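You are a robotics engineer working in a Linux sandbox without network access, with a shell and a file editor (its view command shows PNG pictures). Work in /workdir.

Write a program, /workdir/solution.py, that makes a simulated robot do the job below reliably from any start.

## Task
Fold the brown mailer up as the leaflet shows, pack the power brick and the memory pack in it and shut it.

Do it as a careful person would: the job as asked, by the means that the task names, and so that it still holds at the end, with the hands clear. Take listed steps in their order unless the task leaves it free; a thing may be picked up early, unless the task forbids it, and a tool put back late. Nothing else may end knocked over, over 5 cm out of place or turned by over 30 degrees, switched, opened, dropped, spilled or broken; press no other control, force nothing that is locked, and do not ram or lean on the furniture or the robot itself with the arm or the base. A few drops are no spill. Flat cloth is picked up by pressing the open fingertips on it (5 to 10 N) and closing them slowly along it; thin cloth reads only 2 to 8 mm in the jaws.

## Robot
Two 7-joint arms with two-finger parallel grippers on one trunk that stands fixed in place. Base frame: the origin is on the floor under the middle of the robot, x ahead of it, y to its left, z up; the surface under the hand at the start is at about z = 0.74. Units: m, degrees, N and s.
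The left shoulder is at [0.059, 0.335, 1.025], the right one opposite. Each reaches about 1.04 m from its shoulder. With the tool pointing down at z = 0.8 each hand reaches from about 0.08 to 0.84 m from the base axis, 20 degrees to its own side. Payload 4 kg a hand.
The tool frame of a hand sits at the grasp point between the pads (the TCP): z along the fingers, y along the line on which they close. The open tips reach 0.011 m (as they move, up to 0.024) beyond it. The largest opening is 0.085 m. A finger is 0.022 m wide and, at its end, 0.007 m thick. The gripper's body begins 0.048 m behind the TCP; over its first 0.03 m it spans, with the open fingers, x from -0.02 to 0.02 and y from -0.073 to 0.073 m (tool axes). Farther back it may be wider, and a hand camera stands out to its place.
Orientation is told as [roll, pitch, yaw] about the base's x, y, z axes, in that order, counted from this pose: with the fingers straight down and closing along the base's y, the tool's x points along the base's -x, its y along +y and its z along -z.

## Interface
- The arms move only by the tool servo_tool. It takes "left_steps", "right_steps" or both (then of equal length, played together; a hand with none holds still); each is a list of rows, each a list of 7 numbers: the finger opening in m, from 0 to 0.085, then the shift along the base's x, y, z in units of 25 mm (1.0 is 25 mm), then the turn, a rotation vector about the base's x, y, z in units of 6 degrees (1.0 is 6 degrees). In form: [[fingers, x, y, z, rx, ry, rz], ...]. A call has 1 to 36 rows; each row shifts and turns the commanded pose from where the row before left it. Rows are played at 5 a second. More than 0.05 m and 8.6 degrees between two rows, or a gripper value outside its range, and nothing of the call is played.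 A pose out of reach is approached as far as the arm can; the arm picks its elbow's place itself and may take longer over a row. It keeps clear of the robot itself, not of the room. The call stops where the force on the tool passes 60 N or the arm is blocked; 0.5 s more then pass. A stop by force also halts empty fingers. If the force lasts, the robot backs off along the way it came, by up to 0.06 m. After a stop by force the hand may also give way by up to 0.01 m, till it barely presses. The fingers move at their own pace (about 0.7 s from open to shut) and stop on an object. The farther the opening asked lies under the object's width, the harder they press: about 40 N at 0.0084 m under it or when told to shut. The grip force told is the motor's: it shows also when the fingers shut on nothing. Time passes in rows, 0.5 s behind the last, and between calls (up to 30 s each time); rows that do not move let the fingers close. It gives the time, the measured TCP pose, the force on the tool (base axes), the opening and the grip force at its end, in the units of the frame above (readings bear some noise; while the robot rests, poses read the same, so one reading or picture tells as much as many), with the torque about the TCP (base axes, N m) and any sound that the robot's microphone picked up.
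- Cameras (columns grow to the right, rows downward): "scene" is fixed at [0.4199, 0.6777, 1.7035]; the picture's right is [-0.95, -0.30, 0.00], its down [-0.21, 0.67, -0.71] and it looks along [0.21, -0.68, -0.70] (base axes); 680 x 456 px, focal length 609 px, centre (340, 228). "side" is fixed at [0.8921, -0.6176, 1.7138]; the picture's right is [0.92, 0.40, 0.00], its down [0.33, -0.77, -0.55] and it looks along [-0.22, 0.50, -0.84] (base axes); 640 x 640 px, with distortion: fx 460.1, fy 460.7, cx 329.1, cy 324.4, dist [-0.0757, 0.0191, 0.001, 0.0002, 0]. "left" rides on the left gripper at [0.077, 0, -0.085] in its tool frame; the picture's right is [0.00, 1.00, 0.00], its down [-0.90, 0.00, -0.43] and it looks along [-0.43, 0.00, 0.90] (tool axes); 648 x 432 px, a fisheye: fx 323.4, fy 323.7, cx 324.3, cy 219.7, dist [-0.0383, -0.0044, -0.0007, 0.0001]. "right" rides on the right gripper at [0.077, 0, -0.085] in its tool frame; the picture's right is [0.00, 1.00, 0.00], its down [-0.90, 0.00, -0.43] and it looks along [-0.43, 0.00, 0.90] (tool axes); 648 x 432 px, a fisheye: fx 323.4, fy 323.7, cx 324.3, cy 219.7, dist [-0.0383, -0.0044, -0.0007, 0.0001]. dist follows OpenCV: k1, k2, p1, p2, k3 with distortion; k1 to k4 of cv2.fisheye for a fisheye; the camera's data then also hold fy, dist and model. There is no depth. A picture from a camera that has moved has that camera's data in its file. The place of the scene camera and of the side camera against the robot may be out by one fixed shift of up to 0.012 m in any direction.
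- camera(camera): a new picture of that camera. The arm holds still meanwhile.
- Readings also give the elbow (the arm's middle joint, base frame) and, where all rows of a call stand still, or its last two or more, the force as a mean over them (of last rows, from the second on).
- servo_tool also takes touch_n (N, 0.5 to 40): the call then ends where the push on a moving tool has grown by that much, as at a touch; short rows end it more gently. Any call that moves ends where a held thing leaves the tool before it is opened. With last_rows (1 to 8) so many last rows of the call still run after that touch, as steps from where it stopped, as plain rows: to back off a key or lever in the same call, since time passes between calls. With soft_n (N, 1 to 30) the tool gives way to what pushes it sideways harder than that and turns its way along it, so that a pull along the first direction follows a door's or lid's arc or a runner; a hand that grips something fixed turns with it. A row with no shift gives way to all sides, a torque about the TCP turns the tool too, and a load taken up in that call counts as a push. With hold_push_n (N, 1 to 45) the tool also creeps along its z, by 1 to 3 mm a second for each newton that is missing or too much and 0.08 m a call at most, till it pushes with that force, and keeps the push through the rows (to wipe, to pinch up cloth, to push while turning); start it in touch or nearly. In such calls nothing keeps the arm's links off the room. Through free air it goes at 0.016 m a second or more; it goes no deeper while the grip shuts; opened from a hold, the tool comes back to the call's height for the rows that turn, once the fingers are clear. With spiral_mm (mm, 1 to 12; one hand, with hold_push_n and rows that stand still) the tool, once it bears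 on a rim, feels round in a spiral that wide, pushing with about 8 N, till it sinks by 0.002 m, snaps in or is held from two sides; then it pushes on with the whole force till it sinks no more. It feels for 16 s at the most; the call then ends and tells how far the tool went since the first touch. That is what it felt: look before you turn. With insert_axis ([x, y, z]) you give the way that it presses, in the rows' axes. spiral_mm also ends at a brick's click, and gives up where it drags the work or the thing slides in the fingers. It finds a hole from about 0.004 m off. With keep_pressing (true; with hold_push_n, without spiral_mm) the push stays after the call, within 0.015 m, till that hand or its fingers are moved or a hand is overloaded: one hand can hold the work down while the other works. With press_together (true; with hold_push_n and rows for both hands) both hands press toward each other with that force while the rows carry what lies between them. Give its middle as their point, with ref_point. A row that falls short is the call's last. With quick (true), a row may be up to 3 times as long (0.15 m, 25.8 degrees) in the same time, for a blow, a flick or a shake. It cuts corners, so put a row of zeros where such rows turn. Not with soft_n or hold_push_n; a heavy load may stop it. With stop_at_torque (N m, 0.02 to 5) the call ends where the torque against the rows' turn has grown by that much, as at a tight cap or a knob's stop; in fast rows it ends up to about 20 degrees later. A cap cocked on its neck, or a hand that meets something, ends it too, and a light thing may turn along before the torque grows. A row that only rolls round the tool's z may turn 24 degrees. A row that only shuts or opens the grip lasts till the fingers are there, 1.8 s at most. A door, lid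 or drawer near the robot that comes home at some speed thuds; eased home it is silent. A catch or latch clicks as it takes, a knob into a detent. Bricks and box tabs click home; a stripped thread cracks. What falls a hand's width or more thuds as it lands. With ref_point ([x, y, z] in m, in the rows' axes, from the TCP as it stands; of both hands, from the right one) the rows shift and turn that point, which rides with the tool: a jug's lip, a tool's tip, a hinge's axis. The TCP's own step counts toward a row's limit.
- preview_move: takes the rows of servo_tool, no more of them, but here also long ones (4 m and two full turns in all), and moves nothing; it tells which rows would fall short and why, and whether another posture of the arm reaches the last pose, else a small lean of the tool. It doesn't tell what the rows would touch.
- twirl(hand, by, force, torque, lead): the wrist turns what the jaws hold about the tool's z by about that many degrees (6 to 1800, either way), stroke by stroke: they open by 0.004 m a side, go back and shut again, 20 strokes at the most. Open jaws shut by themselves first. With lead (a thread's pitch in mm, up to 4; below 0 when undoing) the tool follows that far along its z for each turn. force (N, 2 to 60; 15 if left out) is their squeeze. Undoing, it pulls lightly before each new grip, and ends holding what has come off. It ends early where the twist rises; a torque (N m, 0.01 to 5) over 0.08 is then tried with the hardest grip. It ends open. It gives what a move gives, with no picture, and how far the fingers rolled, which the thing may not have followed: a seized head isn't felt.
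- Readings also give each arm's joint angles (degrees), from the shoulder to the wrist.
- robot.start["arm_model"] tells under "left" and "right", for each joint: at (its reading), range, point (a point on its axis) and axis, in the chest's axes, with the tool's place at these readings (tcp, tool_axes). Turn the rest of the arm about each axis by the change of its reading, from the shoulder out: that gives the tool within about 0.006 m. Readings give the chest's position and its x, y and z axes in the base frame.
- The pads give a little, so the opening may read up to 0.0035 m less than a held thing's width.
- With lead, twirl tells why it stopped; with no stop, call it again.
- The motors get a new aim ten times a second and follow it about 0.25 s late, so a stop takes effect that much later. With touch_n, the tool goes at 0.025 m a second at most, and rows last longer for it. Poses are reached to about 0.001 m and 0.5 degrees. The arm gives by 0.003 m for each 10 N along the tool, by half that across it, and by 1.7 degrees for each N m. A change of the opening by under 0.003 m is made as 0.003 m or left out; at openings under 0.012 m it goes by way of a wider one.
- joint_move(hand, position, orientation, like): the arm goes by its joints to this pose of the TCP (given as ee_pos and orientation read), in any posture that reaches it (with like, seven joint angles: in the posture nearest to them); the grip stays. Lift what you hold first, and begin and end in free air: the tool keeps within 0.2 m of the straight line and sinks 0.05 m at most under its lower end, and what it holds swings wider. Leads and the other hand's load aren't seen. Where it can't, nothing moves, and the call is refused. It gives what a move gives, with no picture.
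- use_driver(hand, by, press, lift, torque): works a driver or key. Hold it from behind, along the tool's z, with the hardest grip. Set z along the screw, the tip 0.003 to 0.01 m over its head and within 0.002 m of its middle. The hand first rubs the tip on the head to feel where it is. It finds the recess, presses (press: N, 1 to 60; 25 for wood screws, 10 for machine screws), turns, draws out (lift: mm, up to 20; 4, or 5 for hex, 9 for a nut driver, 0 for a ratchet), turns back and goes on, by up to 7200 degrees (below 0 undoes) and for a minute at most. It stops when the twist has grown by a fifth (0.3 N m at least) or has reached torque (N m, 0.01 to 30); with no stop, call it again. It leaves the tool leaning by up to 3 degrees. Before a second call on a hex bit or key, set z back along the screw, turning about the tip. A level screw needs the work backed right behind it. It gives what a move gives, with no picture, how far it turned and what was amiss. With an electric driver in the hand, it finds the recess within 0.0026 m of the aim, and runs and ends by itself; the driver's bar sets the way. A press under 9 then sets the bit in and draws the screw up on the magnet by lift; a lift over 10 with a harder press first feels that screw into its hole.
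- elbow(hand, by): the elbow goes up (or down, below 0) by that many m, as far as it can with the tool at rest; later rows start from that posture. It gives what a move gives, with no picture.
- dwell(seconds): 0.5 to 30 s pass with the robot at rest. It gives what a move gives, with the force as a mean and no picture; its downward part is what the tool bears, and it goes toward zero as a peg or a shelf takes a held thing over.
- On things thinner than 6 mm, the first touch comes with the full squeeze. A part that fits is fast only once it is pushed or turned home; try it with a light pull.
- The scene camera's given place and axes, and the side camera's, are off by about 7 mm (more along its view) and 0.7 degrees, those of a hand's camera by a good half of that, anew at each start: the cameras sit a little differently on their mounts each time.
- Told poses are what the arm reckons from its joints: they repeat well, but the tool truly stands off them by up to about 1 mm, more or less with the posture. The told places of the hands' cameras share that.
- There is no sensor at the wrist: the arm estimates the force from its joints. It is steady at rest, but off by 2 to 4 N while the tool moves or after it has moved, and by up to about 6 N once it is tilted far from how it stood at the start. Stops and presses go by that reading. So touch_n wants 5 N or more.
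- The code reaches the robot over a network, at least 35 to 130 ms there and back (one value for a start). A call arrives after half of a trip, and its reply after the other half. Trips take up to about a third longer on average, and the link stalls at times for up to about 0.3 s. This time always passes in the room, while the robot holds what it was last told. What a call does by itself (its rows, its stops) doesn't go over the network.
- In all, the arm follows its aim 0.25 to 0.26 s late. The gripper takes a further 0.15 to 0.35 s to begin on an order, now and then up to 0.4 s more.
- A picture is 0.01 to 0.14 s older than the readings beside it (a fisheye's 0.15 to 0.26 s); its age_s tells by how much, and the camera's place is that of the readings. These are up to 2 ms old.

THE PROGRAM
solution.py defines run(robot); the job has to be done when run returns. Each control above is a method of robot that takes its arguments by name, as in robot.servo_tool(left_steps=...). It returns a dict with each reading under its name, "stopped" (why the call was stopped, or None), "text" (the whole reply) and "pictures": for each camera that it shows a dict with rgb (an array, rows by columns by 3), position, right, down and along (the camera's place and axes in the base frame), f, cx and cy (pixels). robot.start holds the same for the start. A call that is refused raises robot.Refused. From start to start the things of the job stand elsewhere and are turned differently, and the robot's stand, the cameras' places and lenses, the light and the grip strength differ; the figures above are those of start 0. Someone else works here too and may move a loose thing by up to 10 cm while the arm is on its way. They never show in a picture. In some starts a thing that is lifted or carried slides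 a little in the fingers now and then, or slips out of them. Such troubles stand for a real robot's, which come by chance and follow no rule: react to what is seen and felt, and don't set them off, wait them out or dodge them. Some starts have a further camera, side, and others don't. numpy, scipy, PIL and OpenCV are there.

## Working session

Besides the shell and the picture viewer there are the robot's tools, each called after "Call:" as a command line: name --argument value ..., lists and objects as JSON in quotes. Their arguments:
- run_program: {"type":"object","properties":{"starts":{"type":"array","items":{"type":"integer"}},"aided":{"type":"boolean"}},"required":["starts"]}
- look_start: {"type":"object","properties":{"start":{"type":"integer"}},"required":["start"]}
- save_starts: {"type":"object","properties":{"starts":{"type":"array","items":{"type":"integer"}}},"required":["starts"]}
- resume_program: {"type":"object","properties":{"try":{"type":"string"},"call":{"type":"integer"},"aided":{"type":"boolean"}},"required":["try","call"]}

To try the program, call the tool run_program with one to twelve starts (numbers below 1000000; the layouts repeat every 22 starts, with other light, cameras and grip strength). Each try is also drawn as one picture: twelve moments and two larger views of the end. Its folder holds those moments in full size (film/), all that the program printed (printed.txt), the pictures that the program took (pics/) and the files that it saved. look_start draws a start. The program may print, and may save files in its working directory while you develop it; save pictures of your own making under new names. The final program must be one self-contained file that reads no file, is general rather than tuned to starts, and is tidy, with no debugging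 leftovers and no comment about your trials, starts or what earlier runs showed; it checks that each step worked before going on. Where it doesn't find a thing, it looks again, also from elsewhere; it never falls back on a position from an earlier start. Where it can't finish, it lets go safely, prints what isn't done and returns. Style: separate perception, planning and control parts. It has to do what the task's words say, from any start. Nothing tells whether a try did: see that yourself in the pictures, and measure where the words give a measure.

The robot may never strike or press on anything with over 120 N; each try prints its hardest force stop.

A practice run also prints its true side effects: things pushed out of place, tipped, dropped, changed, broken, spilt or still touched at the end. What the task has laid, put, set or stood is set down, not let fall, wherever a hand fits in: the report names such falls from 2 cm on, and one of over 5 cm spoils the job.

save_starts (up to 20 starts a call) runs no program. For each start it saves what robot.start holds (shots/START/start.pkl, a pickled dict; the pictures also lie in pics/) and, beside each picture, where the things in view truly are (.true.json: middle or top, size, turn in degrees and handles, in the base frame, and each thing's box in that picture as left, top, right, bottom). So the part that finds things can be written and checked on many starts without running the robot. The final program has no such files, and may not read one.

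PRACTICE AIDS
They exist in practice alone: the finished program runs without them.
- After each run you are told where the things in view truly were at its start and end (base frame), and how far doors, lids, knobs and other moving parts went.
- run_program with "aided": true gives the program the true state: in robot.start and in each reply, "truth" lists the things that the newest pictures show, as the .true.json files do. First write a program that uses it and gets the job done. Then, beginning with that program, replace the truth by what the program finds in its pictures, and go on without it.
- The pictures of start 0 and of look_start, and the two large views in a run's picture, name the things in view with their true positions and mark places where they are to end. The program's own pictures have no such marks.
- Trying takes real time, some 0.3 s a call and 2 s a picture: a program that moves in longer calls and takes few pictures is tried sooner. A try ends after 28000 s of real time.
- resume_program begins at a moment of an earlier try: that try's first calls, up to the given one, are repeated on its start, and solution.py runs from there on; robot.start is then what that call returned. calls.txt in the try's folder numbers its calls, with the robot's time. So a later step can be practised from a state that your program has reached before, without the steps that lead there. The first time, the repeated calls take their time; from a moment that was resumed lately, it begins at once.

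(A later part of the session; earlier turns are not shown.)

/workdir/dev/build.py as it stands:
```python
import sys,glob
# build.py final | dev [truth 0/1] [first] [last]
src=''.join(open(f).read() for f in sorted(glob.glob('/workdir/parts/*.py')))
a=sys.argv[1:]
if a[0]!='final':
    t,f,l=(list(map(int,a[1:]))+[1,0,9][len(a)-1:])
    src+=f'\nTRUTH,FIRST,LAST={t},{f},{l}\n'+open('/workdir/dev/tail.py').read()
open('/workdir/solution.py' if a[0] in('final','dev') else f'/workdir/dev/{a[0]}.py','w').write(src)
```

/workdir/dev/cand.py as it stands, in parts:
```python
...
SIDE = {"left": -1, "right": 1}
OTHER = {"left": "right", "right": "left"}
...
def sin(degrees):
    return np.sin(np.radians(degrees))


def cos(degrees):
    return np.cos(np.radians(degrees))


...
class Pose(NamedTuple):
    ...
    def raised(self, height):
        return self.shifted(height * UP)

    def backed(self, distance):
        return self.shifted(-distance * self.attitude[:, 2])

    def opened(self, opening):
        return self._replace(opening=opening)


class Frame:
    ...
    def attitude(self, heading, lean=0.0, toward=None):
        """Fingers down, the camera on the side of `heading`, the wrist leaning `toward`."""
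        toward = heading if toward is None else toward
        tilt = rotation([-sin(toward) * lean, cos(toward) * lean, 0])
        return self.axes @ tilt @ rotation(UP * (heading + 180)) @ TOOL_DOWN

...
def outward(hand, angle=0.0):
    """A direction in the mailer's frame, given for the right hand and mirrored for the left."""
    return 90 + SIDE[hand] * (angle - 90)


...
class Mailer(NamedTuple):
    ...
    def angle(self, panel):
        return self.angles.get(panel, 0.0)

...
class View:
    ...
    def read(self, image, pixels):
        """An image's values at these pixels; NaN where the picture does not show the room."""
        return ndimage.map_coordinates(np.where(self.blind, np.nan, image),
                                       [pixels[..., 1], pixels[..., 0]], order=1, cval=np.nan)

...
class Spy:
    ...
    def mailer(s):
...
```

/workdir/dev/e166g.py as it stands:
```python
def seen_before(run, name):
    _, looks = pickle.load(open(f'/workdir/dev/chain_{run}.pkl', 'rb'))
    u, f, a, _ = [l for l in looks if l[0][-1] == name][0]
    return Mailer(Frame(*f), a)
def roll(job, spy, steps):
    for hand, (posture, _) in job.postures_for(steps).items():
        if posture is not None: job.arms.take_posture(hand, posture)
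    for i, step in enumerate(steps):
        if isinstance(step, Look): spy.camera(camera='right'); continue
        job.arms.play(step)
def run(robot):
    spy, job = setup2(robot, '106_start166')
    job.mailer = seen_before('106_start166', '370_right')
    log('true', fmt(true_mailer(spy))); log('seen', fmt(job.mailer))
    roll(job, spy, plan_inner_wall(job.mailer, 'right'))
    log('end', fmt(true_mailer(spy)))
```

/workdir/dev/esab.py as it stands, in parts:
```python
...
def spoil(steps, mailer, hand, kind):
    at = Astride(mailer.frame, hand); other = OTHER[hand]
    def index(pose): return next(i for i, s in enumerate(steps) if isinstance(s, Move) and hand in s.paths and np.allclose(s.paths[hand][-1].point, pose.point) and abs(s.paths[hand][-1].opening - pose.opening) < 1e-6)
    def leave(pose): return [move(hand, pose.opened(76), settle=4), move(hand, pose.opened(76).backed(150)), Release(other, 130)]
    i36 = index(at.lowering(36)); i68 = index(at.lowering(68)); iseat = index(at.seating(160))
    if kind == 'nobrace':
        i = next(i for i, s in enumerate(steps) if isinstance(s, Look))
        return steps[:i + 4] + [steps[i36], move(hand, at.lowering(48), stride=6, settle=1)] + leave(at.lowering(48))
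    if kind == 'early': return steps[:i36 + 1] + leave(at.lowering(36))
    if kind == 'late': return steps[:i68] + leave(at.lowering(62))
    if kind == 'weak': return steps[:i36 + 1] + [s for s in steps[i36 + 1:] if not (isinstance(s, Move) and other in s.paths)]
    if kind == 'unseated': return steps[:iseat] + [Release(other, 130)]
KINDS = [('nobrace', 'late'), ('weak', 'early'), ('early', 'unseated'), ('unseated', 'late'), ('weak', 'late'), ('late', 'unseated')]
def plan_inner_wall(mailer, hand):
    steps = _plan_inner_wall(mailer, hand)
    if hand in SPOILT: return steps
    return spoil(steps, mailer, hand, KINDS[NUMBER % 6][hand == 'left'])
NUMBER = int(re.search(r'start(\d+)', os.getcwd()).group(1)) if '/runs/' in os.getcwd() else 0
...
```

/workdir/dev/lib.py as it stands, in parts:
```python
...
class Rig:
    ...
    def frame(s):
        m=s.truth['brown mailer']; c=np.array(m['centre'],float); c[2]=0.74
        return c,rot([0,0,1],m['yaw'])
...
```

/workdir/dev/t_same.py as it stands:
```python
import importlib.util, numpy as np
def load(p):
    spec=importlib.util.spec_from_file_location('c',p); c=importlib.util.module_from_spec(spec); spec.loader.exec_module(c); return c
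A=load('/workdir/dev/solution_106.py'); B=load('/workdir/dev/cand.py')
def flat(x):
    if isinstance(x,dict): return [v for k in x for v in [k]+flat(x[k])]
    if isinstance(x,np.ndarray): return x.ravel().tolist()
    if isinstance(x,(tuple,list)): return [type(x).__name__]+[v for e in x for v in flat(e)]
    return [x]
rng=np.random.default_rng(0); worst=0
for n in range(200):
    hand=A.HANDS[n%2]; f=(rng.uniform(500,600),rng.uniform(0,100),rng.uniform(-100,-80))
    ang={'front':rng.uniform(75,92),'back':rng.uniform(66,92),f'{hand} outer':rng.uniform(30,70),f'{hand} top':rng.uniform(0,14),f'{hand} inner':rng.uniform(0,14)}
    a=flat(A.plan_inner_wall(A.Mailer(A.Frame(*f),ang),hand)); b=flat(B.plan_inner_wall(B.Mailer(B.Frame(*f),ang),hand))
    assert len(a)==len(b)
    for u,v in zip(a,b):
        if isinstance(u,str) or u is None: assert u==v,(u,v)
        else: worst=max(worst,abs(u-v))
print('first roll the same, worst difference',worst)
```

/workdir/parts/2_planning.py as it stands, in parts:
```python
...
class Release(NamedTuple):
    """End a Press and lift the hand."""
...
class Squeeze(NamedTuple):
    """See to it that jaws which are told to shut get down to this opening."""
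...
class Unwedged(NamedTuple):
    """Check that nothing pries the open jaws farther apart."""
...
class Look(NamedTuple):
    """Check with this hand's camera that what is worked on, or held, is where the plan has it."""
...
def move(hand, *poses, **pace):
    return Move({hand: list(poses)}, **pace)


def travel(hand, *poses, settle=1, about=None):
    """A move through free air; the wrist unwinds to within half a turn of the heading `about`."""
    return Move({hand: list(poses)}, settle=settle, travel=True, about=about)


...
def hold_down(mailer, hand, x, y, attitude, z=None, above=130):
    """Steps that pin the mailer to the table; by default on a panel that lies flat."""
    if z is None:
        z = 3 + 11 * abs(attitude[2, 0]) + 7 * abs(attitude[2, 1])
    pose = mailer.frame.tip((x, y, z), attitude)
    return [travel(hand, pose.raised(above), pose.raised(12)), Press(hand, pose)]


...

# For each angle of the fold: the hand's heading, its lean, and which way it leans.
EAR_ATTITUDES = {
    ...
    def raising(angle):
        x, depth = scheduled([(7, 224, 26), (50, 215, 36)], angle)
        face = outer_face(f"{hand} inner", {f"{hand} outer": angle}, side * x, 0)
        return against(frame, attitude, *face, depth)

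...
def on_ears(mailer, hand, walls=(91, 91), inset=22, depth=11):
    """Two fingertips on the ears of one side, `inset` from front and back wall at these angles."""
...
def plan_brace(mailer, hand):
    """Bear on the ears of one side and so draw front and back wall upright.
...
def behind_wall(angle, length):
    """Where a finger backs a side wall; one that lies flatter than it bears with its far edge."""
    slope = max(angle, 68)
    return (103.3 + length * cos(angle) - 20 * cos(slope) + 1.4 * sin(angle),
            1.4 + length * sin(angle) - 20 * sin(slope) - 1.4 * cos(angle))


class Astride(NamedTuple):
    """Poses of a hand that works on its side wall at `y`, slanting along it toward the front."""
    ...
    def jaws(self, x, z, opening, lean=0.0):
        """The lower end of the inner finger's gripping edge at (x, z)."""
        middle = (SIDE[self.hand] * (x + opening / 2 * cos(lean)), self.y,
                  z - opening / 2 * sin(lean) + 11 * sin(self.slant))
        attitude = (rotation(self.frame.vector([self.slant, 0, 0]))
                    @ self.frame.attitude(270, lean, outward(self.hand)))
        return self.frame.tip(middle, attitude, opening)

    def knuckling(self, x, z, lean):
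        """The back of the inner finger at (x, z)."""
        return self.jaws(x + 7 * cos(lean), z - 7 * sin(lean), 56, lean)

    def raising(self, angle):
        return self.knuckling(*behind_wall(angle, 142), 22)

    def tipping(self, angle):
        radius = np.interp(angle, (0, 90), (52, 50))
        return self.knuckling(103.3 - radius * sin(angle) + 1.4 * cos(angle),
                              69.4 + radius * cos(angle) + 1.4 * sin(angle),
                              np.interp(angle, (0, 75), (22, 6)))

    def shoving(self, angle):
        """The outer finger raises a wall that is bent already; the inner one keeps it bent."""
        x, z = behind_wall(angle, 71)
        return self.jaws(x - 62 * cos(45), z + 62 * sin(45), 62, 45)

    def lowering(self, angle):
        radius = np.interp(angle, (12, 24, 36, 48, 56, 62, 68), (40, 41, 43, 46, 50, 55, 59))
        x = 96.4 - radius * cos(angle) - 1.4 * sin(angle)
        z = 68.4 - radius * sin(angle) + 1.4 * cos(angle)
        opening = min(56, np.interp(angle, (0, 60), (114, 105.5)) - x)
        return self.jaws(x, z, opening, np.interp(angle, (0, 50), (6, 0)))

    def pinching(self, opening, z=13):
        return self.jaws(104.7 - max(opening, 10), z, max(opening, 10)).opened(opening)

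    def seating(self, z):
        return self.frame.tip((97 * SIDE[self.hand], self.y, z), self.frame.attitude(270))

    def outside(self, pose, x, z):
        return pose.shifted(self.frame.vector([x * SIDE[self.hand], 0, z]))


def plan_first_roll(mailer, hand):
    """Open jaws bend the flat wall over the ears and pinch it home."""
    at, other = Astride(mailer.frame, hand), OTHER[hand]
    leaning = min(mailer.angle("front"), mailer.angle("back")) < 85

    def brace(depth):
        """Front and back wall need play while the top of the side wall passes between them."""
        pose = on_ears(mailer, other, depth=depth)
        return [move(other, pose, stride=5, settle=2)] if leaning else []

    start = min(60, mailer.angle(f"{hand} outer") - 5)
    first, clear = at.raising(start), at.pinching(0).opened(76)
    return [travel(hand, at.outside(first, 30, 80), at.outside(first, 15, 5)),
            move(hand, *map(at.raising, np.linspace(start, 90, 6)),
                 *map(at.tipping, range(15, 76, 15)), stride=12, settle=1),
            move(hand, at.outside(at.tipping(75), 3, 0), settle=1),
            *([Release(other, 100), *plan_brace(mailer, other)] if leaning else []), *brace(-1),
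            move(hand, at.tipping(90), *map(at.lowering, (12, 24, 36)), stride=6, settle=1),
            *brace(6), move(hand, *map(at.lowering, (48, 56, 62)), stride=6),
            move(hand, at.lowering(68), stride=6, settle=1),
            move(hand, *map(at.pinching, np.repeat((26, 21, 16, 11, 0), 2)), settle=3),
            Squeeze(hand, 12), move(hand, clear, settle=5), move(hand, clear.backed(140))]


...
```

Call:
resume_program --try "106_start166" --call 279 --aided true

```text
start 166: the program crashed; ended at 708 s after 12 calls; force stops 0; side effects: mailer is still touched; picture: runs/125_start166/film.png
truly, at the start (base frame, m): brown mailer middle [0.523, 0.04, 0.741], turned -88.0 degrees; power brick middle [0.686, 0.352, 0.752], turned -131.0 degrees; brown mailer inside top [0.527, 0.04, 0.743], turned -88.0 degrees; memory pack middle [0.709, -0.197, 0.749], turned -4.0 degrees; brown mailer left inner wall middle [0.517, 0.251, 0.741], turned to 0.0 degrees (shut 90.0, open 0.0); brown mailer left wall top middle [0.518, 0.215, 0.741], turned to 0.0 degrees (shut 90.0, open 0.0); brown mailer left outer wall middle [0.519, 0.177, 0.741], turned to 0.0 degrees (shut 90.0, open 0.0); brown mailer left front ear middle [0.425, 0.164, 0.741], turned to -0.0 degrees (shut 90.0, open 0.0); brown mailer right inner wall middle [0.53, -0.172, 0.741], turned to 0.0 degrees (shut 90.0, open 0.0); brown mailer right wall top middle [0.529, -0.135, 0.741], turned to 0.0 degrees (shut 90.0, open 0.0); brown mailer left back ear middle [0.614, 0.17, 0.741], turned to 0.0 degrees (shut 90.0, open 0.0); brown mailer right outer wall middle [0.528, -0.098, 0.741], turned to 0.0 degrees (shut 90.0, open 0.0); brown mailer right front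 ear middle [0.433, -0.091, 0.741], turned to -0.0 degrees (shut 90.0, open 0.0); brown mailer right back ear middle [0.621, -0.085, 0.741], turned to 0.0 degrees (shut 90.0, open 0.0); brown mailer front wall middle [0.428, 0.037, 0.741], turned to 0.0 degrees (shut 90.0, open 0.0); brown mailer left lid wing middle [0.71, 0.163, 0.741], turned to 0.0 degrees (shut 90.0, open 0.0)
truly, at the end (base frame, m): brown mailer middle [0.552, 0.059, 0.741], turned -89.0 degrees; power brick middle [0.724, 0.42, 0.752], turned 52.0 degrees; brown mailer inside top [0.556, 0.059, 0.743], turned -89.0 degrees; memory pack middle [0.723, -0.308, 0.749], turned 137.0 degrees; brown mailer left front ear middle [0.509, 0.162, 0.779], turned to 84.1 degrees (shut 90.0, open 0.0); brown mailer left back ear middle [0.593, 0.162, 0.78], turned to 86.0 degrees (shut 90.0, open 0.0); brown mailer left outer wall middle [0.55, 0.191, 0.761], turned to 35.0 degrees (shut 90.0, open 0.0); brown mailer front wall middle [0.483, 0.059, 0.775], turned to 78.6 degrees (shut 90.0, open 0.0); brown mailer back wall middle [0.621, 0.06, 0.775], turned to 75.9 degrees (shut 90.0, open 0.0); brown mailer left wall top middle [0.55, 0.221, 0.783], turned to 1.1 degrees (shut 90.0, open 0.0); brown mailer left inner wall middle [0.55, 0.251, 0.805], turned to 1.1 degrees (shut 90.0, open 0.0); brown mailer left lid wing middle [0.644, 0.178, 0.866], turned to -0.5 degrees (shut 90.0, open 0.0); brown mailer lid middle [0.645, 0.06, 0.865], turned to -1.1 degrees (shut 90.0, open 0.0); brown mailer right wall top middle [0.553, -0.087, 0.798], turned to 42.2 degrees (shut 90.0, open 0.0); brown mailer right lid wing middle [0.647, -0.057, 0.866], turned to 0.1 degrees (shut 90.0, open 0.0); brown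 mailer right inner wall middle [0.553, -0.056, 0.815], turned to 61.4 degrees (shut 90.0, open 0.0)
truly, parts that move: brown mailer left inner wall turns from 90 (shut) to 0 (open) degrees: 0 at the start, 0 to 1.1 on the way, 1.1 at the end; brown mailer left wall top turns from 90 (shut) to 0 (open) degrees: 0 at the start, 0 to 1.1 on the way, 1.1 at the end; brown mailer left outer wall turns from 90 (shut) to 0 (open) degrees: 0 at the start, 0 to 35 on the way, 35 at the end; brown mailer left front ear turns from 90 (shut) to 0 (open) degrees: -0 at the start, -0 to 84.1 on the way, 84.1 at the end; brown mailer right inner wall turns from 90 (shut) to 0 (open) degrees: 0 at the start, 0 to 61.4 on the way, 61.4 at the end; brown mailer right wall top turns from 90 (shut) to 0 (open) degrees: 0 at the start, 0 to 42.2 on the way, 42.2 at the end; brown mailer left back ear turns from 90 (shut) to 0 (open) degrees: 0 at the start, 0 to 86 on the way, 86 at the end; brown mailer right outer wall turns from 90 (shut) to 0 (open) degrees: 0 at the start, 0 to 50.8 on the way, 50.8 at the end
Traceback (most recent call last):
  File "solution.py", line 2455, in run
    roll(job, spy, plan_inner_wall(job.mailer, 'right'))
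    ~~~~^^^^^^^^^^^^^^^^^^^^^^^^^^^^^^^^^^^^^^^^^^^^^^^^
  File "solution.py", line 2450, in roll
    job.arms.play(step)
    ~~~~~~~~~~~~~^^^^^^
  File "solution.py", line 1811, in play
    self.move(step)
    ~~~~~~~~~^^^^^^
  File "solution.py", line 1836, in move
    done = self.servo_clear_of_wall({hand: (poses + poses[-1:] * step.settle)[:MOST_ROWS]
  File "solution.py", line 1857, in servo_clear_of_wall
    raise Trouble("the right arm has no room beside the wall")
<run_path>.Trouble: the right arm has no room beside the wall
```

```bash
cd /workdir && cat runs/125_start166/log.txt | cut -c1-170; grep -n "def rows_clear_of_wall" -B2 -A16 parts/2_planning.py; grep -n "def choose_posture" -A32 parts/2_planning.py; grep -n "def work_frame" -A6 parts/2_planning.py; grep -n "def wrist_from_shoulder" -A8 parts/*.py
```

```text
true (551.0,59.3,-89.0) LFE=84 LBE=86 LO=35 RFE=85 RO=51 RT=42 RI=61 front=78 back=76
seen (549.9,59.0,-89.2) front=79 back=74 LFE=83 LBE=85 LO=36 RFE=85 RBE=85 RO=50 RT=56 RI=48
[4] 694s servo L22(-57,-10,16) f[0,0,1] g0 e200 | (551.3,59.4,-89.4) front=79 back=76 LFE=84 LBE=86 LO=35 RFE=85 RBE=86 RO=51 RT=42 RI=61
[5] 696s servo L6(-57,-9,3) f[-1,-3,14] g0 e197 | 
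[6] 697s servo L4(-57,-9,3) f[-2,-5,25] g0 e197 | 
[7] 698s servo L3(-57,-9,3) f[0,-2,25] g0 e198 | 
[9] 705s servo R28(212,4,186) f[1,1,0] g63 e-508 | 
[10] 707s elbow R0(212,3,187) f[2,0,1] g63 e-462 | (551.6,59.4,-89.3)
[11] 708s servo R2(210,4,180) f[-1,1,4] g63 e-500 | 
[12] 708s elbow R0(210,5,180) f[-1,1,3] g63 e-500 | 
   ! right hand out of reach, approached as far as the arm can: row 1
155-
156-
157:def rows_clear_of_wall(arm, posture, poses, wall):
158-    """How many of the poses the arm can run before its elbow has to be drawn in."""
159-    postures = np.array([posture], float)
160-    least = min(25, room_to_wall(arm.forward(postures)[2][0, 3], wall) - 1)
161-    for count, pose in enumerate(poses):
162-        postures, _, joints = arm.follow(postures, pose)
163-        if room_to_wall(joints[0, 3], wall) < least:
164-            return count
165-    return len(poses)
166-
167-
168-def choose_posture(arm, hand, present, poses, table):
169-    """The posture to start from (None: the present one will do) and the margin it keeps."""
170-    postures = np.vstack([[present], arm.swivels(USUAL_POSTURE, poses[0])])
171-    margins = posture_margins(arm, hand, postures, poses, table)
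172-    if margins[0] >= min(GOOD_MARGIN, margins.max() - 10):
173-        return None, margins[0]
168:def choose_posture(arm, hand, present, poses, table):
169-    """The posture to start from (None: the present one will do) and the margin it keeps."""
170-    postures = np.vstack([[present], arm.swivels(USUAL_POSTURE, poses[0])])
171-    margins = posture_margins(arm, hand, postures, poses, table)
172-    if margins[0] >= min(GOOD_MARGIN, margins.max() - 10):
173-        return None, margins[0]
174-    best = np.argmax(np.minimum(margins, 2 * GOOD_MARGIN)
175-                     - 0.1 * np.abs(postures - present).max(1))
176-    return postures[best], margins[best]
177-
178-
179-# ======================================================================================
180-# Planning: views
181-# ======================================================================================
182-
183-def camera_at(x, y, height, heading, lean, toward):
184-    attitude = BASE.attitude(heading, lean, toward)
185-    return Pose(BASE.point([x, y, height]) - attitude @ CAMERA_PLACE, attitude)
186-
187-
188-def middle_of(mailer):
189-    corners = np.vstack(list(mailer.outlines().values()))
190-    return (corners.min(0) + corners.max(0))[:2] / 2
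191-
192-
193-def watch_pose(hand, middle, lean=22):
194-    """Where a hand waits between steps: out of the way, with its camera on the mailer."""
195-    x, y = np.clip(middle, (470, -10), (590, 80))
196-    return camera_at(x - 20, y - 230 * SIDE[hand], 400, 0, lean, 180)
197-
198-
199-def way_out(hand, pose, mailer):
200-    """Poses that take a low hand clear of the standing lid, on its way to where it waits."""
252:def work_frame(table):
253-    """The right arm has room to get under the side wall."""
254-    frame = packing_frame(table)
255-    return Frame(frame.x, max(frame.y, table.right + 660), frame.yaw)
256-
257-
258-def nook_pose(hand, frame, nook, heading=0, play=0, z=0):
parts/0_geometry.py:272:def wrist_from_shoulder(hand, pose):
parts/0_geometry.py-273-    return pose.backed(WRIST_BEHIND).point - SHOULDER[hand]
parts/0_geometry.py-274-
parts/0_geometry.py-275-
parts/0_geometry.py-276-class Arm:
parts/0_geometry.py-277-    """Kinematics of one arm, for many postures at once."""
parts/0_geometry.py-278-
parts/0_geometry.py-279-    def __init__(self, model, chest, chest_axes):
parts/0_geometry.py-280-        self.zero = np.array(model["at"], float)
```

```bash
cd /workdir && python - <<'E'
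p='/workdir/parts/2_planning.py'; s=open(p).read()
def between(a,b,new):
    global s
    s=s[:s.index(a)]+new+s[s.index(b):]
between('    def raising(self, angle):','    def tipping(self, angle):','''    def raising(self, angle, bend):
        """The knuckle backs the inner wall, which is bent by `bend` from the outer one."""
        x, z = behind_wall(angle + bend, 74 - bend / 8)
        return self.knuckling(x + 68 * cos(angle), z + 68 * sin(angle), 22)

''')
between('    def shoving(self, angle):','    def lowering(self, angle):','''    def shoving(self, angle, opening=85, lean=22):
        """The outer finger raises a wall that is bent already, the bend between the jaws."""
        x, z = behind_wall(angle, 71)
        return self.jaws(x - opening * cos(lean), z + opening * sin(lean), opening, lean)

''')
between('def plan_first_roll','# For each angle of the fold: the hand','''def bend_of(mailer, hand):
    return mailer.angle(f"{hand} top") + mailer.angle(f"{hand} inner")


def plan_first_roll(mailer, hand):
    """Open jaws bend the wall over the ears and pinch it home."""
    at, other = Astride(mailer.frame, hand), OTHER[hand]
    leaning = min(mailer.angle("front"), mailer.angle("back")) < 85

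    def brace(depth):
        """Front and back wall need play while the top of the side wall passes between them."""
        pose = on_ears(mailer, other, depth=depth)
        return [move(other, pose, stride=5, settle=2)] if leaning else []

    start, bend = min(60, mailer.angle(f"{hand} outer") - 5), max(0, bend_of(mailer, hand) - 5)
    bends = np.linspace(bend, min(75, 1.5 * bend), 6)
    first, clear = at.raising(start, bend), at.pinching(0).opened(76)
    return [travel(hand, at.outside(first, 30, 80), at.outside(first, 15, 5)),
            move(hand, *map(at.raising, np.linspace(start, 90, 6), bends),
                 *[at.tipping(angle) for angle in range(15, 76, 15) if angle >= bends[-1]],
                 stride=12, settle=1),
            move(hand, at.outside(at.tipping(75), 3, 0), settle=1),
            *([Release(other, 100), *plan_brace(mailer, other)] if leaning else []), *brace(-1),
            move(hand, at.tipping(90), *map(at.lowering, (12, 24, 36)), stride=6, settle=1),
            *brace(6), move(hand, *map(at.lowering, (48, 56, 62)), stride=6),
            move(hand, at.lowering(68), stride=6, settle=1),
            move(hand, *map(at.pinching, np.repeat((26, 21, 16, 11, 0), 2)), settle=3),
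            Squeeze(hand, 12), move(hand, clear, settle=5), move(hand, clear.backed(140))]


def plan_second_roll(mailer, hand):
    """A wall that has sprung out is driven home while it is still between the jaws.

    The inner finger swings over the wall's end. The slanting hand then bears on the wall's top
    with its body; each pinch lets the tabs pass their slots, till they drop in.
    """
    at, start = Astride(mailer.frame, hand, 12, 30), mailer.angle(f"{hand} outer") - 6
    first, clear = at.shoving(start), at.pinching(14, 28).opened(60)
    swing = np.interp(bend_of(mailer, hand), (65, 105), (44, 22))
    return [travel(hand, first.backed(110), first.backed(60), settle=3),
            move(hand, *map(at.shoving, np.linspace(start, 90, 7)), at.shoving(90, 85, swing),
                 stride=10, settle=1),
            move(hand, at.shoving(90, 56, swing + 3), settle=3),
            move(hand, at.jaws(53, 76, 56, 20), *map(at.lowering, (12, 24, 36, 48, 56)),
                 stride=6, settle=1),
            Unwedged(hand), move(hand, at.pinching(28, 18), stride=5, settle=2),
            *[move(hand, at.pinching(opening, z), stride=5, settle=4)
              for z in (8, 4, 0, *[-5] * 8) for opening in (0, 13)],
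            move(hand, clear.opened(14), stride=6, settle=1), move(hand, clear, settle=4),
            move(hand, clear.raised(130))]


def plan_inner_wall(mailer, hand):
    """The inner wall is rolled over the ears while the box is held; a press seats its tabs."""
    at, other = Astride(mailer.frame, hand), OTHER[hand]
    roll = plan_first_roll if bend_of(mailer, hand) < 68 else plan_second_roll
    holding = mailer.frame.attitude(outward(other), 7)
    return [*hold_down(mailer, other, 58 * SIDE[other], -8, holding), Look(hand),
            *roll(mailer, hand),
            travel(hand, at.seating(160), settle=4), travel(hand, at.seating(76)),
            move(hand, at.seating(62), at.seating(56), stride=5, settle=3),
            move(hand, at.seating(130)), Release(other, 130)]


''')
open(p,'w').write(s)
E
sed -i 's/rng.uniform(0,14)/rng.uniform(0,2.5)/g' dev/t_same.py && python dev/build.py cand && python dev/t_same.py; cat parts/*.py | awk 'length>100'; dev/exp.sh 2 < dev/e166g.py
```

```text
Traceback (most recent call last):
  File "/workdir/dev/t_same.py", line 14, in <module>
    a=flat(A.plan_inner_wall(A.Mailer(A.Frame(*f),ang),hand)); b=flat(B.plan_inner_wall(B.Mailer(B.Frame(*f),ang),hand))
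                                                                      ~~~~~~~~~~~~~~~~~^^^^^^^^^^^^^^^^^^^^^^^^^^^^^^^^
  File "/workdir/dev/cand.py", line 1703, in plan_inner_wall
    *(plan_second_roll if bent else plan_first_roll)(mailer, hand),
     ~~~~~~~~~~~~~~~~~~~~~~~~~~~~~~~~~~~~~~~~~~~~~~~^^^^^^^^^^^^^^
  File "/workdir/dev/cand.py", line 1665, in plan_first_roll
    first, clear = at.raising(start), at.pinching(0).opened(76)
                   ~~~~~~~~~~^^^^^^^
TypeError: Astride.raising() missing 1 required positional argument: 'bend'
```

Call:
resume_program --try "106_start166" --call 279 --aided true

```text
start 166: the program ran to its end; ended at 775 s after 51 calls; force stops 0; side effects: none; picture: runs/126_start166/film.png
truly, at the start (base frame, m): brown mailer middle [0.523, 0.04, 0.741], turned -88.0 degrees; power brick middle [0.686, 0.352, 0.752], turned -131.0 degrees; brown mailer inside top [0.527, 0.04, 0.743], turned -88.0 degrees; memory pack middle [0.709, -0.197, 0.749], turned -4.0 degrees; brown mailer left inner wall middle [0.517, 0.251, 0.741], turned to 0.0 degrees (shut 90.0, open 0.0); brown mailer left wall top middle [0.518, 0.215, 0.741], turned to 0.0 degrees (shut 90.0, open 0.0); brown mailer left outer wall middle [0.519, 0.177, 0.741], turned to 0.0 degrees (shut 90.0, open 0.0); brown mailer left front ear middle [0.425, 0.164, 0.741], turned to -0.0 degrees (shut 90.0, open 0.0); brown mailer right inner wall middle [0.53, -0.172, 0.741], turned to 0.0 degrees (shut 90.0, open 0.0); brown mailer right wall top middle [0.529, -0.135, 0.741], turned to 0.0 degrees (shut 90.0, open 0.0); brown mailer left back ear middle [0.614, 0.17, 0.741], turned to 0.0 degrees (shut 90.0, open 0.0); brown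 mailer right outer wall middle [0.528, -0.098, 0.741], turned to 0.0 degrees (shut 90.0, open 0.0); brown mailer right front ear middle [0.433, -0.091, 0.741], turned to -0.0 degrees (shut 90.0, open 0.0); brown mailer right back ear middle [0.621, -0.085, 0.741], turned to 0.0 degrees (shut 90.0, open 0.0); brown mailer front wall middle [0.428, 0.037, 0.741], turned to 0.0 degrees (shut 90.0, open 0.0); brown mailer left lid wing middle [0.71, 0.163, 0.741], turned to 0.0 degrees (shut 90.0, open 0.0)
truly, at the end (base frame, m): brown mailer middle [0.553, 0.061, 0.741], turned -89.0 degrees; power brick middle [0.724, 0.42, 0.752], turned 52.0 degrees; brown mailer inside top [0.557, 0.061, 0.743], turned -89.0 degrees; memory pack middle [0.723, -0.308, 0.749], turned 137.0 degrees; brown mailer right lid wing middle [0.622, -0.056, 0.87], turned to 0.1 degrees (shut 90.0, open 0.0); brown mailer right wall top middle [0.554, -0.04, 0.81], turned to 89.4 degrees (shut 90.0, open 0.0); brown mailer left lid wing middle [0.619, 0.179, 0.87], turned to -0.4 degrees (shut 90.0, open 0.0); brown mailer lid middle [0.62, 0.062, 0.869], turned to -0.8 degrees (shut 90.0, open 0.0); brown mailer tuck flap middle [0.624, 0.062, 0.959], turned to 1.0 degrees (shut 90.0, open 0.0); brown mailer right inner wall middle [0.554, -0.036, 0.776], turned to 90.0 degrees (shut 90.0, open 0.0); brown mailer right outer wall middle [0.554, -0.043, 0.776], turned to 89.6 degrees (shut 90.0, open 0.0); brown mailer right front ear middle [0.519, -0.04, 0.775], turned to 89.5 degrees (shut 90.0, open 0.0); brown mailer right back ear middle [0.589, -0.039, 0.775], turned to 89.5 degrees (shut 90.0, open 0.0); brown mailer left front ear middle [0.516, 0.163, 0.775], turned to 84.1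 degrees (shut 90.0, open 0.0); brown mailer left back ear middle [0.586, 0.163, 0.775], turned to 86.0 degrees (shut 90.0, open 0.0); brown mailer front wall middle [0.49, 0.06, 0.775], turned to 87.8 degrees (shut 90.0, open 0.0)
truly, parts that move: brown mailer left inner wall turns from 90 (shut) to 0 (open) degrees: 0 at the start, 0 to 1.1 on the way, 1 at the end; brown mailer left wall top turns from 90 (shut) to 0 (open) degrees: 0 at the start, 0 to 1.1 on the way, 1 at the end; brown mailer left outer wall turns from 90 (shut) to 0 (open) degrees: 0 at the start, 0 to 35.3 on the way, 35.3 at the end; brown mailer left front ear turns from 90 (shut) to 0 (open) degrees: -0 at the start, -0 to 84.1 on the way, 84.1 at the end; brown mailer right inner wall turns from 90 (shut) to 0 (open) degrees: 0 at the start, 0 to 121.4 on the way, 90 at the end; brown mailer right wall top turns from 90 (shut) to 0 (open) degrees: 0 at the start, 0 to 90.7 on the way, 89.4 at the end; brown mailer left back ear turns from 90 (shut) to 0 (open) degrees: 0 at the start, 0 to 86 on the way, 86 at the end; brown mailer right outer wall turns from 90 (shut) to 0 (open) degrees: 0 at the start, 0 to 90.4 on the way, 89.6 at the end
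```

```bash
cd /workdir && cut -c1-150 runs/126_start166/log.txt | sed -n '1,40p;$p'; cp dev/solution_106.py solution.py
```

```text
true (551.0,59.3,-89.0) LFE=84 LBE=86 LO=35 RFE=85 RO=51 RT=42 RI=61 front=78 back=76
seen (549.9,59.0,-89.2) front=79 back=74 LFE=83 LBE=85 LO=36 RFE=85 RBE=85 RO=50 RT=56 RI=48
[4] 691s joint R0(231,-18,268) f[1,0,1] g0 e-352 | (551.0,59.3,-89.0) LFE=84 LBE=86 LO=35 RFE=85 RO=51 RT=42 RI=61 front=78 back=76
[5] 696s servo L22(-58,-9,17) f[0,0,1] g0 e200 | (551.3,59.4,-89.4) front=79 RBE=86
[6] 698s servo L6(-57,-10,3) f[-2,-2,14] g0 e197 | 
[7] 699s servo L4(-57,-10,3) f[-3,-6,27] g0 e196 | 
[8] 700s servo L3(-57,-10,3) f[0,-2,25] g0 e198 | 
[10] 708s servo R36(184,10,119) f[-1,1,1] g85 e-478 | (551.4,59.4,-89.3)
[11] 710s servo R4(179,11,85) f[0,0,1] g85 e-487 | 
[12] 713s servo R15(66,11,74) f[4,1,0] g85 e-391 | (551.6,59.4,-89.3) front=78 RFE=89 RBE=90 RO=88
[13] 715s servo R4(79,10,72) f[1,2,1] g56 e-396 | RBE=89
[14] 718s servo R13(85,11,37) f[1,-2,9] g40 e-280 | (551.8,59.4,-89.5) back=77 RO=89 RT=38 RI=105
[15] 720s servo R4(87,10,31) f[2,-2,4] g36 e-284 | (551.6,59.4,-89.3) RFE=90 RO=90 RT=37 RI=112
   ! stopped in row 4 (right hand): the held thing left the tool; the commanded pose is now the measured one
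[16] 722s servo L3(-57,-10,3) f[1,-2,24] g0 e199 | (552.4,59.8,-89.1) front=79 back=78 RFE=89 RO=89 RT=40
[17] 723s servo R4(89,10,30) f[2,-1,14] g32 e-281 | RBE=90 RT=41
[18] 725s servo R7(95,10,25) f[-1,-3,20] g20 e-283 | front=80 back=80 RFE=90 RO=90 RT=50 RI=117
[19] 727s servo R5(96,10,23) f[3,-2,18] g18 e-281 | front=81 RT=55 RI=115
[20] 729s servo R5(100,11,18) f[3,-2,18] g9 e-281 | (552.4,60.0,-89.1) front=82 back=82 RT=58 RI=121
[21] 730s servo R5(98,9,16) f[5,-2,15] g13 e-285 | RT=60 RI=117
[22] 732s servo R5(100,10,15) f[3,-3,20] g9 e-282 | RT=63
[23] 734s servo R5(98,10,15) f[5,-4,20] g13 e-285 | front=83 back=83 RT=68 RI=109
[24] 736s servo R6(100,10,15) f[4,-7,26] g9 e-284 | RT=70 RI=110
[25] 737s servo R5(98,10,14) f[7,-2,28] g13 e-287 | front=84 back=84 RT=80 RI=100
   ! heard: click, click
[26] 739s servo R5(100,10,13) f[6,-2,27] g9 e-283 | front=86 back=86 RT=83 RI=98
[27] 740s servo R5(98,10,13) f[5,-5,25] g13 e-286 | front=87 back=87 RT=88 RI=93
[28] 742s servo R5(100,10,13) f[4,-4,26] g9 e-284 | RI=92
[29] 743s servo R5(98,10,13) f[7,-4,25] g13 e-285 | front=88 back=88 RT=89
[30] 745s servo R5(100,10,13) f[5,-4,25] g9 e-283 | RI=91
[31] 746s servo R5(98,10,13) f[6,-1,24] g13 e-285 | (552.6,60.0,-89.1)
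[32] 748s servo R5(100,10,13) f[6,-2,27] g9 e-284 | (552.6,60.2,-89.1) RT=90
[33] 750s servo R5(99,10,13) f[6,-2,25] g13 e-284 | 
[34] 751s servo R5(100,10,13) f[5,-4,25] g9 e-283 | RI=90
[35] 753s servo R5(98,10,13) f[6,-2,25] g13 e-286 | 
[36] 754s servo R5(100,10,13) f[5,-5,26] g9 e-283 | 
[37] 756s servo R5(98,10,13) f[6,-2,24] g13 e-286 | 
[38] 757s servo R5(99,10,13) f[6,2,28] g9 e-284 | RT=91
[39] 759s servo R5(99,11,12) f[6,-1,25] g13 e-284 | (552.6,60.4,-89.3)
[40] 761s servo R7(98,9,33) f[0,0,1] g13 e-287 | RT=90
end (552.5,60.8,-89.0) front=88 back=88 LFE=84 LBE=86 LO=35 RFE=90 RBE=90 RO=90 RT=89 RI=90
```

```bash
cd /workdir && grep -n "^def plan_first_roll\|^def bend_of\|For each angle of the fold\|^class Astride" parts/2_planning.py && python - <<'E'
p='/workdir/parts/2_planning.py'; s=open(p).read()
a=s.index('def bend_of'); b=s.index('# For each angle of the fold: the hand',a)
tail=open('/workdir/parts_bak_124/2_planning.py').read()
t=tail.index('# For each angle of the fold: the hand',tail.index('def plan_inner_wall'))
open(p,'w').write(s[:b]+tail[t:])
E
wc -l parts/2_planning.py parts_bak_124/2_planning.py; grep -E "^(def|class) " parts/2_planning.py | sort | uniq -d; python dev/build.py cand && python dev/t_same.py; cat parts/*.py | awk 'length>100'; diff parts/2_planning.py parts_bak_124/2_planning.py | grep -c '^[<>]'; dev/exp.sh 2 < dev/e166g.py
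```

```text
459:# For each angle of the fold: the hand's heading, its lean, and which way it leans.
557:class Astride(NamedTuple):
610:def bend_of(mailer, hand):
614:def plan_first_roll(mailer, hand):
674:# For each angle of the fold: the hand's heading, its lean, and which way it leans.
772:class Astride(NamedTuple):
825:def plan_first_roll(mailer, hand):
880:# For each angle of the fold: the hand's heading, its lean, and which way it leans.
  774 parts/2_planning.py
  762 parts_bak_124/2_planning.py
 1536 total
first roll the same, worst difference 1.1368683772161603e-13
58
```

Call:
resume_program --try "106_start166" --call 279 --aided true

```text
start 166: the program ran to its end; ended at 773 s after 49 calls; force stops 0; side effects: none; picture: runs/127_start166/film.png
truly, at the start (base frame, m): brown mailer middle [0.523, 0.04, 0.741], turned -88.0 degrees; power brick middle [0.686, 0.352, 0.752], turned -131.0 degrees; brown mailer inside top [0.527, 0.04, 0.743], turned -88.0 degrees; memory pack middle [0.709, -0.197, 0.749], turned -4.0 degrees; brown mailer left inner wall middle [0.517, 0.251, 0.741], turned to 0.0 degrees (shut 90.0, open 0.0); brown mailer left wall top middle [0.518, 0.215, 0.741], turned to 0.0 degrees (shut 90.0, open 0.0); brown mailer left outer wall middle [0.519, 0.177, 0.741], turned to 0.0 degrees (shut 90.0, open 0.0); brown mailer left front ear middle [0.425, 0.164, 0.741], turned to -0.0 degrees (shut 90.0, open 0.0); brown mailer right inner wall middle [0.53, -0.172, 0.741], turned to 0.0 degrees (shut 90.0, open 0.0); brown mailer right wall top middle [0.529, -0.135, 0.741], turned to 0.0 degrees (shut 90.0, open 0.0); brown mailer left back ear middle [0.614, 0.17, 0.741], turned to 0.0 degrees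 (shut 90.0, open 0.0); brown mailer right outer wall middle [0.528, -0.098, 0.741], turned to 0.0 degrees (shut 90.0, open 0.0); brown mailer right front ear middle [0.433, -0.091, 0.741], turned to -0.0 degrees (shut 90.0, open 0.0); brown mailer right back ear middle [0.621, -0.085, 0.741], turned to 0.0 degrees (shut 90.0, open 0.0); brown mailer front wall middle [0.428, 0.037, 0.741], turned to 0.0 degrees (shut 90.0, open 0.0); brown mailer left lid wing middle [0.71, 0.163, 0.741], turned to 0.0 degrees (shut 90.0, open 0.0)
truly, at the end (base frame, m): brown mailer middle [0.552, 0.06, 0.741], turned -89.0 degrees; power brick middle [0.724, 0.42, 0.752], turned 52.0 degrees; brown mailer inside top [0.556, 0.06, 0.743], turned -89.0 degrees; memory pack middle [0.723, -0.308, 0.749], turned 137.0 degrees; brown mailer right lid wing middle [0.621, -0.056, 0.87], turned to 0.1 degrees (shut 90.0, open 0.0); brown mailer right wall top middle [0.554, -0.04, 0.81], turned to 90.0 degrees (shut 90.0, open 0.0); brown mailer left lid wing middle [0.618, 0.178, 0.87], turned to -0.4 degrees (shut 90.0, open 0.0); brown mailer lid middle [0.62, 0.061, 0.869], turned to -0.8 degrees (shut 90.0, open 0.0); brown mailer right inner wall middle [0.554, -0.036, 0.776], turned to 89.4 degrees (shut 90.0, open 0.0); brown mailer tuck flap middle [0.624, 0.061, 0.959], turned to 1.0 degrees (shut 90.0, open 0.0); brown mailer right outer wall middle [0.554, -0.044, 0.776], turned to 89.6 degrees (shut 90.0, open 0.0); brown mailer right front ear middle [0.519, -0.041, 0.775], turned to 89.5 degrees (shut 90.0, open 0.0); brown mailer right back ear middle [0.589, -0.04, 0.775], turned to 89.5 degrees (shut 90.0, open 0.0); brown mailer left front ear middle [0.515, 0.162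, 0.775], turned to 84.1 degrees (shut 90.0, open 0.0); brown mailer left back ear middle [0.586, 0.162, 0.775], turned to 86.0 degrees (shut 90.0, open 0.0); brown mailer front wall middle [0.489, 0.059, 0.775], turned to 87.8 degrees (shut 90.0, open 0.0)
truly, parts that move: brown mailer left inner wall turns from 90 (shut) to 0 (open) degrees: 0 at the start, 0 to 1.1 on the way, 1 at the end; brown mailer left wall top turns from 90 (shut) to 0 (open) degrees: 0 at the start, 0 to 1.1 on the way, 1 at the end; brown mailer left outer wall turns from 90 (shut) to 0 (open) degrees: 0 at the start, 0 to 35.2 on the way, 35.2 at the end; brown mailer left front ear turns from 90 (shut) to 0 (open) degrees: -0 at the start, -0 to 84.1 on the way, 84.1 at the end; brown mailer right inner wall turns from 90 (shut) to 0 (open) degrees: 0 at the start, 0 to 121.8 on the way, 89.4 at the end; brown mailer right wall top turns from 90 (shut) to 0 (open) degrees: 0 at the start, 0 to 91.1 on the way, 90 at the end; brown mailer left back ear turns from 90 (shut) to 0 (open) degrees: 0 at the start, 0 to 86 on the way, 86 at the end; brown mailer right outer wall turns from 90 (shut) to 0 (open) degrees: 0 at the start, 0 to 90.4 on the way, 89.6 at the end
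```

```bash
cd /workdir && cut -c1-150 runs/127_start166/log.txt | sed -n '8,28p;$p'; cp dev/solution_106.py solution.py
```

```text
[10] 708s servo R36(140,-30,122) f[0,0,2] g85 e-444 | (551.6,59.4,-89.3)
[11] 710s servo R4(131,-18,102) f[2,0,1] g85 e-438 | (551.8,59.4,-89.5)
[12] 713s servo R15(66,11,75) f[1,1,2] g85 e-387 | front=78 RFE=89 RBE=89 RO=88
[13] 714s servo R4(80,11,71) f[1,-1,2] g56 e-420 | back=75
[14] 718s servo R15(86,11,38) f[0,-2,8] g39 e-272 | back=77 RO=89 RT=40 RI=102
[15] 720s servo R4(88,11,34) f[0,-3,18] g34 e-273 | back=78 RT=39 RI=111
[16] 723s servo R7(92,11,29) f[-6,-4,23] g26 e-277 | front=79 back=79 RFE=90 RO=90 RT=45 RI=114
[17] 724s servo R5(94,11,27) f[-2,-6,23] g21 e-275 | front=80 back=80 RBE=90 RT=51 RI=116
[18] 727s servo R5(100,12,24) f[3,-6,25] g9 e-275 | front=81 back=81 RT=58 RI=122
[19] 728s servo R5(97,11,17) f[1,-3,15] g14 e-274 | front=82 back=82 RT=55 RI=120
[20] 730s servo R5(100,11,16) f[3,-2,22] g9 e-272 | RT=59 RI=121
[21] 731s servo R5(98,11,15) f[4,-6,21] g13 e-277 | RT=64 RI=112
[22] 733s servo R6(100,11,15) f[1,-6,26] g9 e-272 | (551.8,59.6,-89.5) front=83 back=83 RT=66 RI=114
[23] 735s servo R5(98,11,14) f[5,-7,28] g13 e-277 | RT=69 RI=108
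[24] 736s servo R5(100,11,14) f[6,-3,29] g9 e-274 | RT=70 RI=110
[25] 738s servo R5(98,11,14) f[6,-5,26] g13 e-275 | (552.0,59.6,-89.5) front=84 back=84 RT=79 RI=100
[26] 740s servo R5(100,11,14) f[4,-5,26] g9 e-274 | (552.2,59.6,-89.5) front=86 back=86 RT=82 RI=98
   ! heard: click, click
[27] 741s servo R5(98,11,13) f[4,-3,24] g13 e-275 | front=87 back=87 RT=87 RI=93
[28] 743s servo R5(100,11,13) f[1,-3,22] g9 e-274 | RT=88
[29] 744s servo R5(98,11,13) f[4,-5,23] g13 e-275 | (552.2,59.8,-89.3) front=88 back=88 RI=92
end (552.2,60.1,-89.0) front=88 back=88 LFE=84 LBE=86 LO=35 RFE=90 RBE=90 RO=90 RT=90 RI=89
```

```bash
cd /workdir && grep -n "LAST" dev/tail.py && python - <<'E'
p='/workdir/dev/esab.py'; s=open(p).read()
s=s.replace("    if kind == 'early':","""    i = next(i for i, s in enumerate(steps) if isinstance(s, Look))
    if kind == 'tipped': return steps[:i + 4] + [move(hand, at.tipping(75).backed(90), stride=20), Release(other, 130)]
    if kind == 'half': return steps[:i + 2] + [move(hand, *steps[i + 2].paths[hand][:-1], stride=12, settle=1), move(hand, at.tipping(60).backed(90), stride=20), Release(other, 130)]
    if kind == 'early':""")
s=s.replace("KINDS = [('nobrace', 'late'), ('weak', 'early'), ('early', 'unseated'), ('unseated', 'late'), ('weak', 'late'), ('late', 'unseated')]",
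"KINDS = {24: ('nobrace', 'late'), 25: ('tipped', 'early'), 26: ('early', 'tipped'), 27: ('half', 'late'), 34: ('weak', 'half'), 35: ('late', 'unseated'), 36: ('nobrace', 'nobrace'), 37: ('weak', 'early')}\nLAST = 6")
s=s.replace("KINDS[NUMBER % 6]","KINDS[NUMBER]")
open(p,'w').write(s)
E
dev/exp.sh 2 < dev/esab.py; python -c "import runpy; runpy.run_path('solution.py')"
```

```text
127:        for name, stage in stages[FIRST:LAST]:
```

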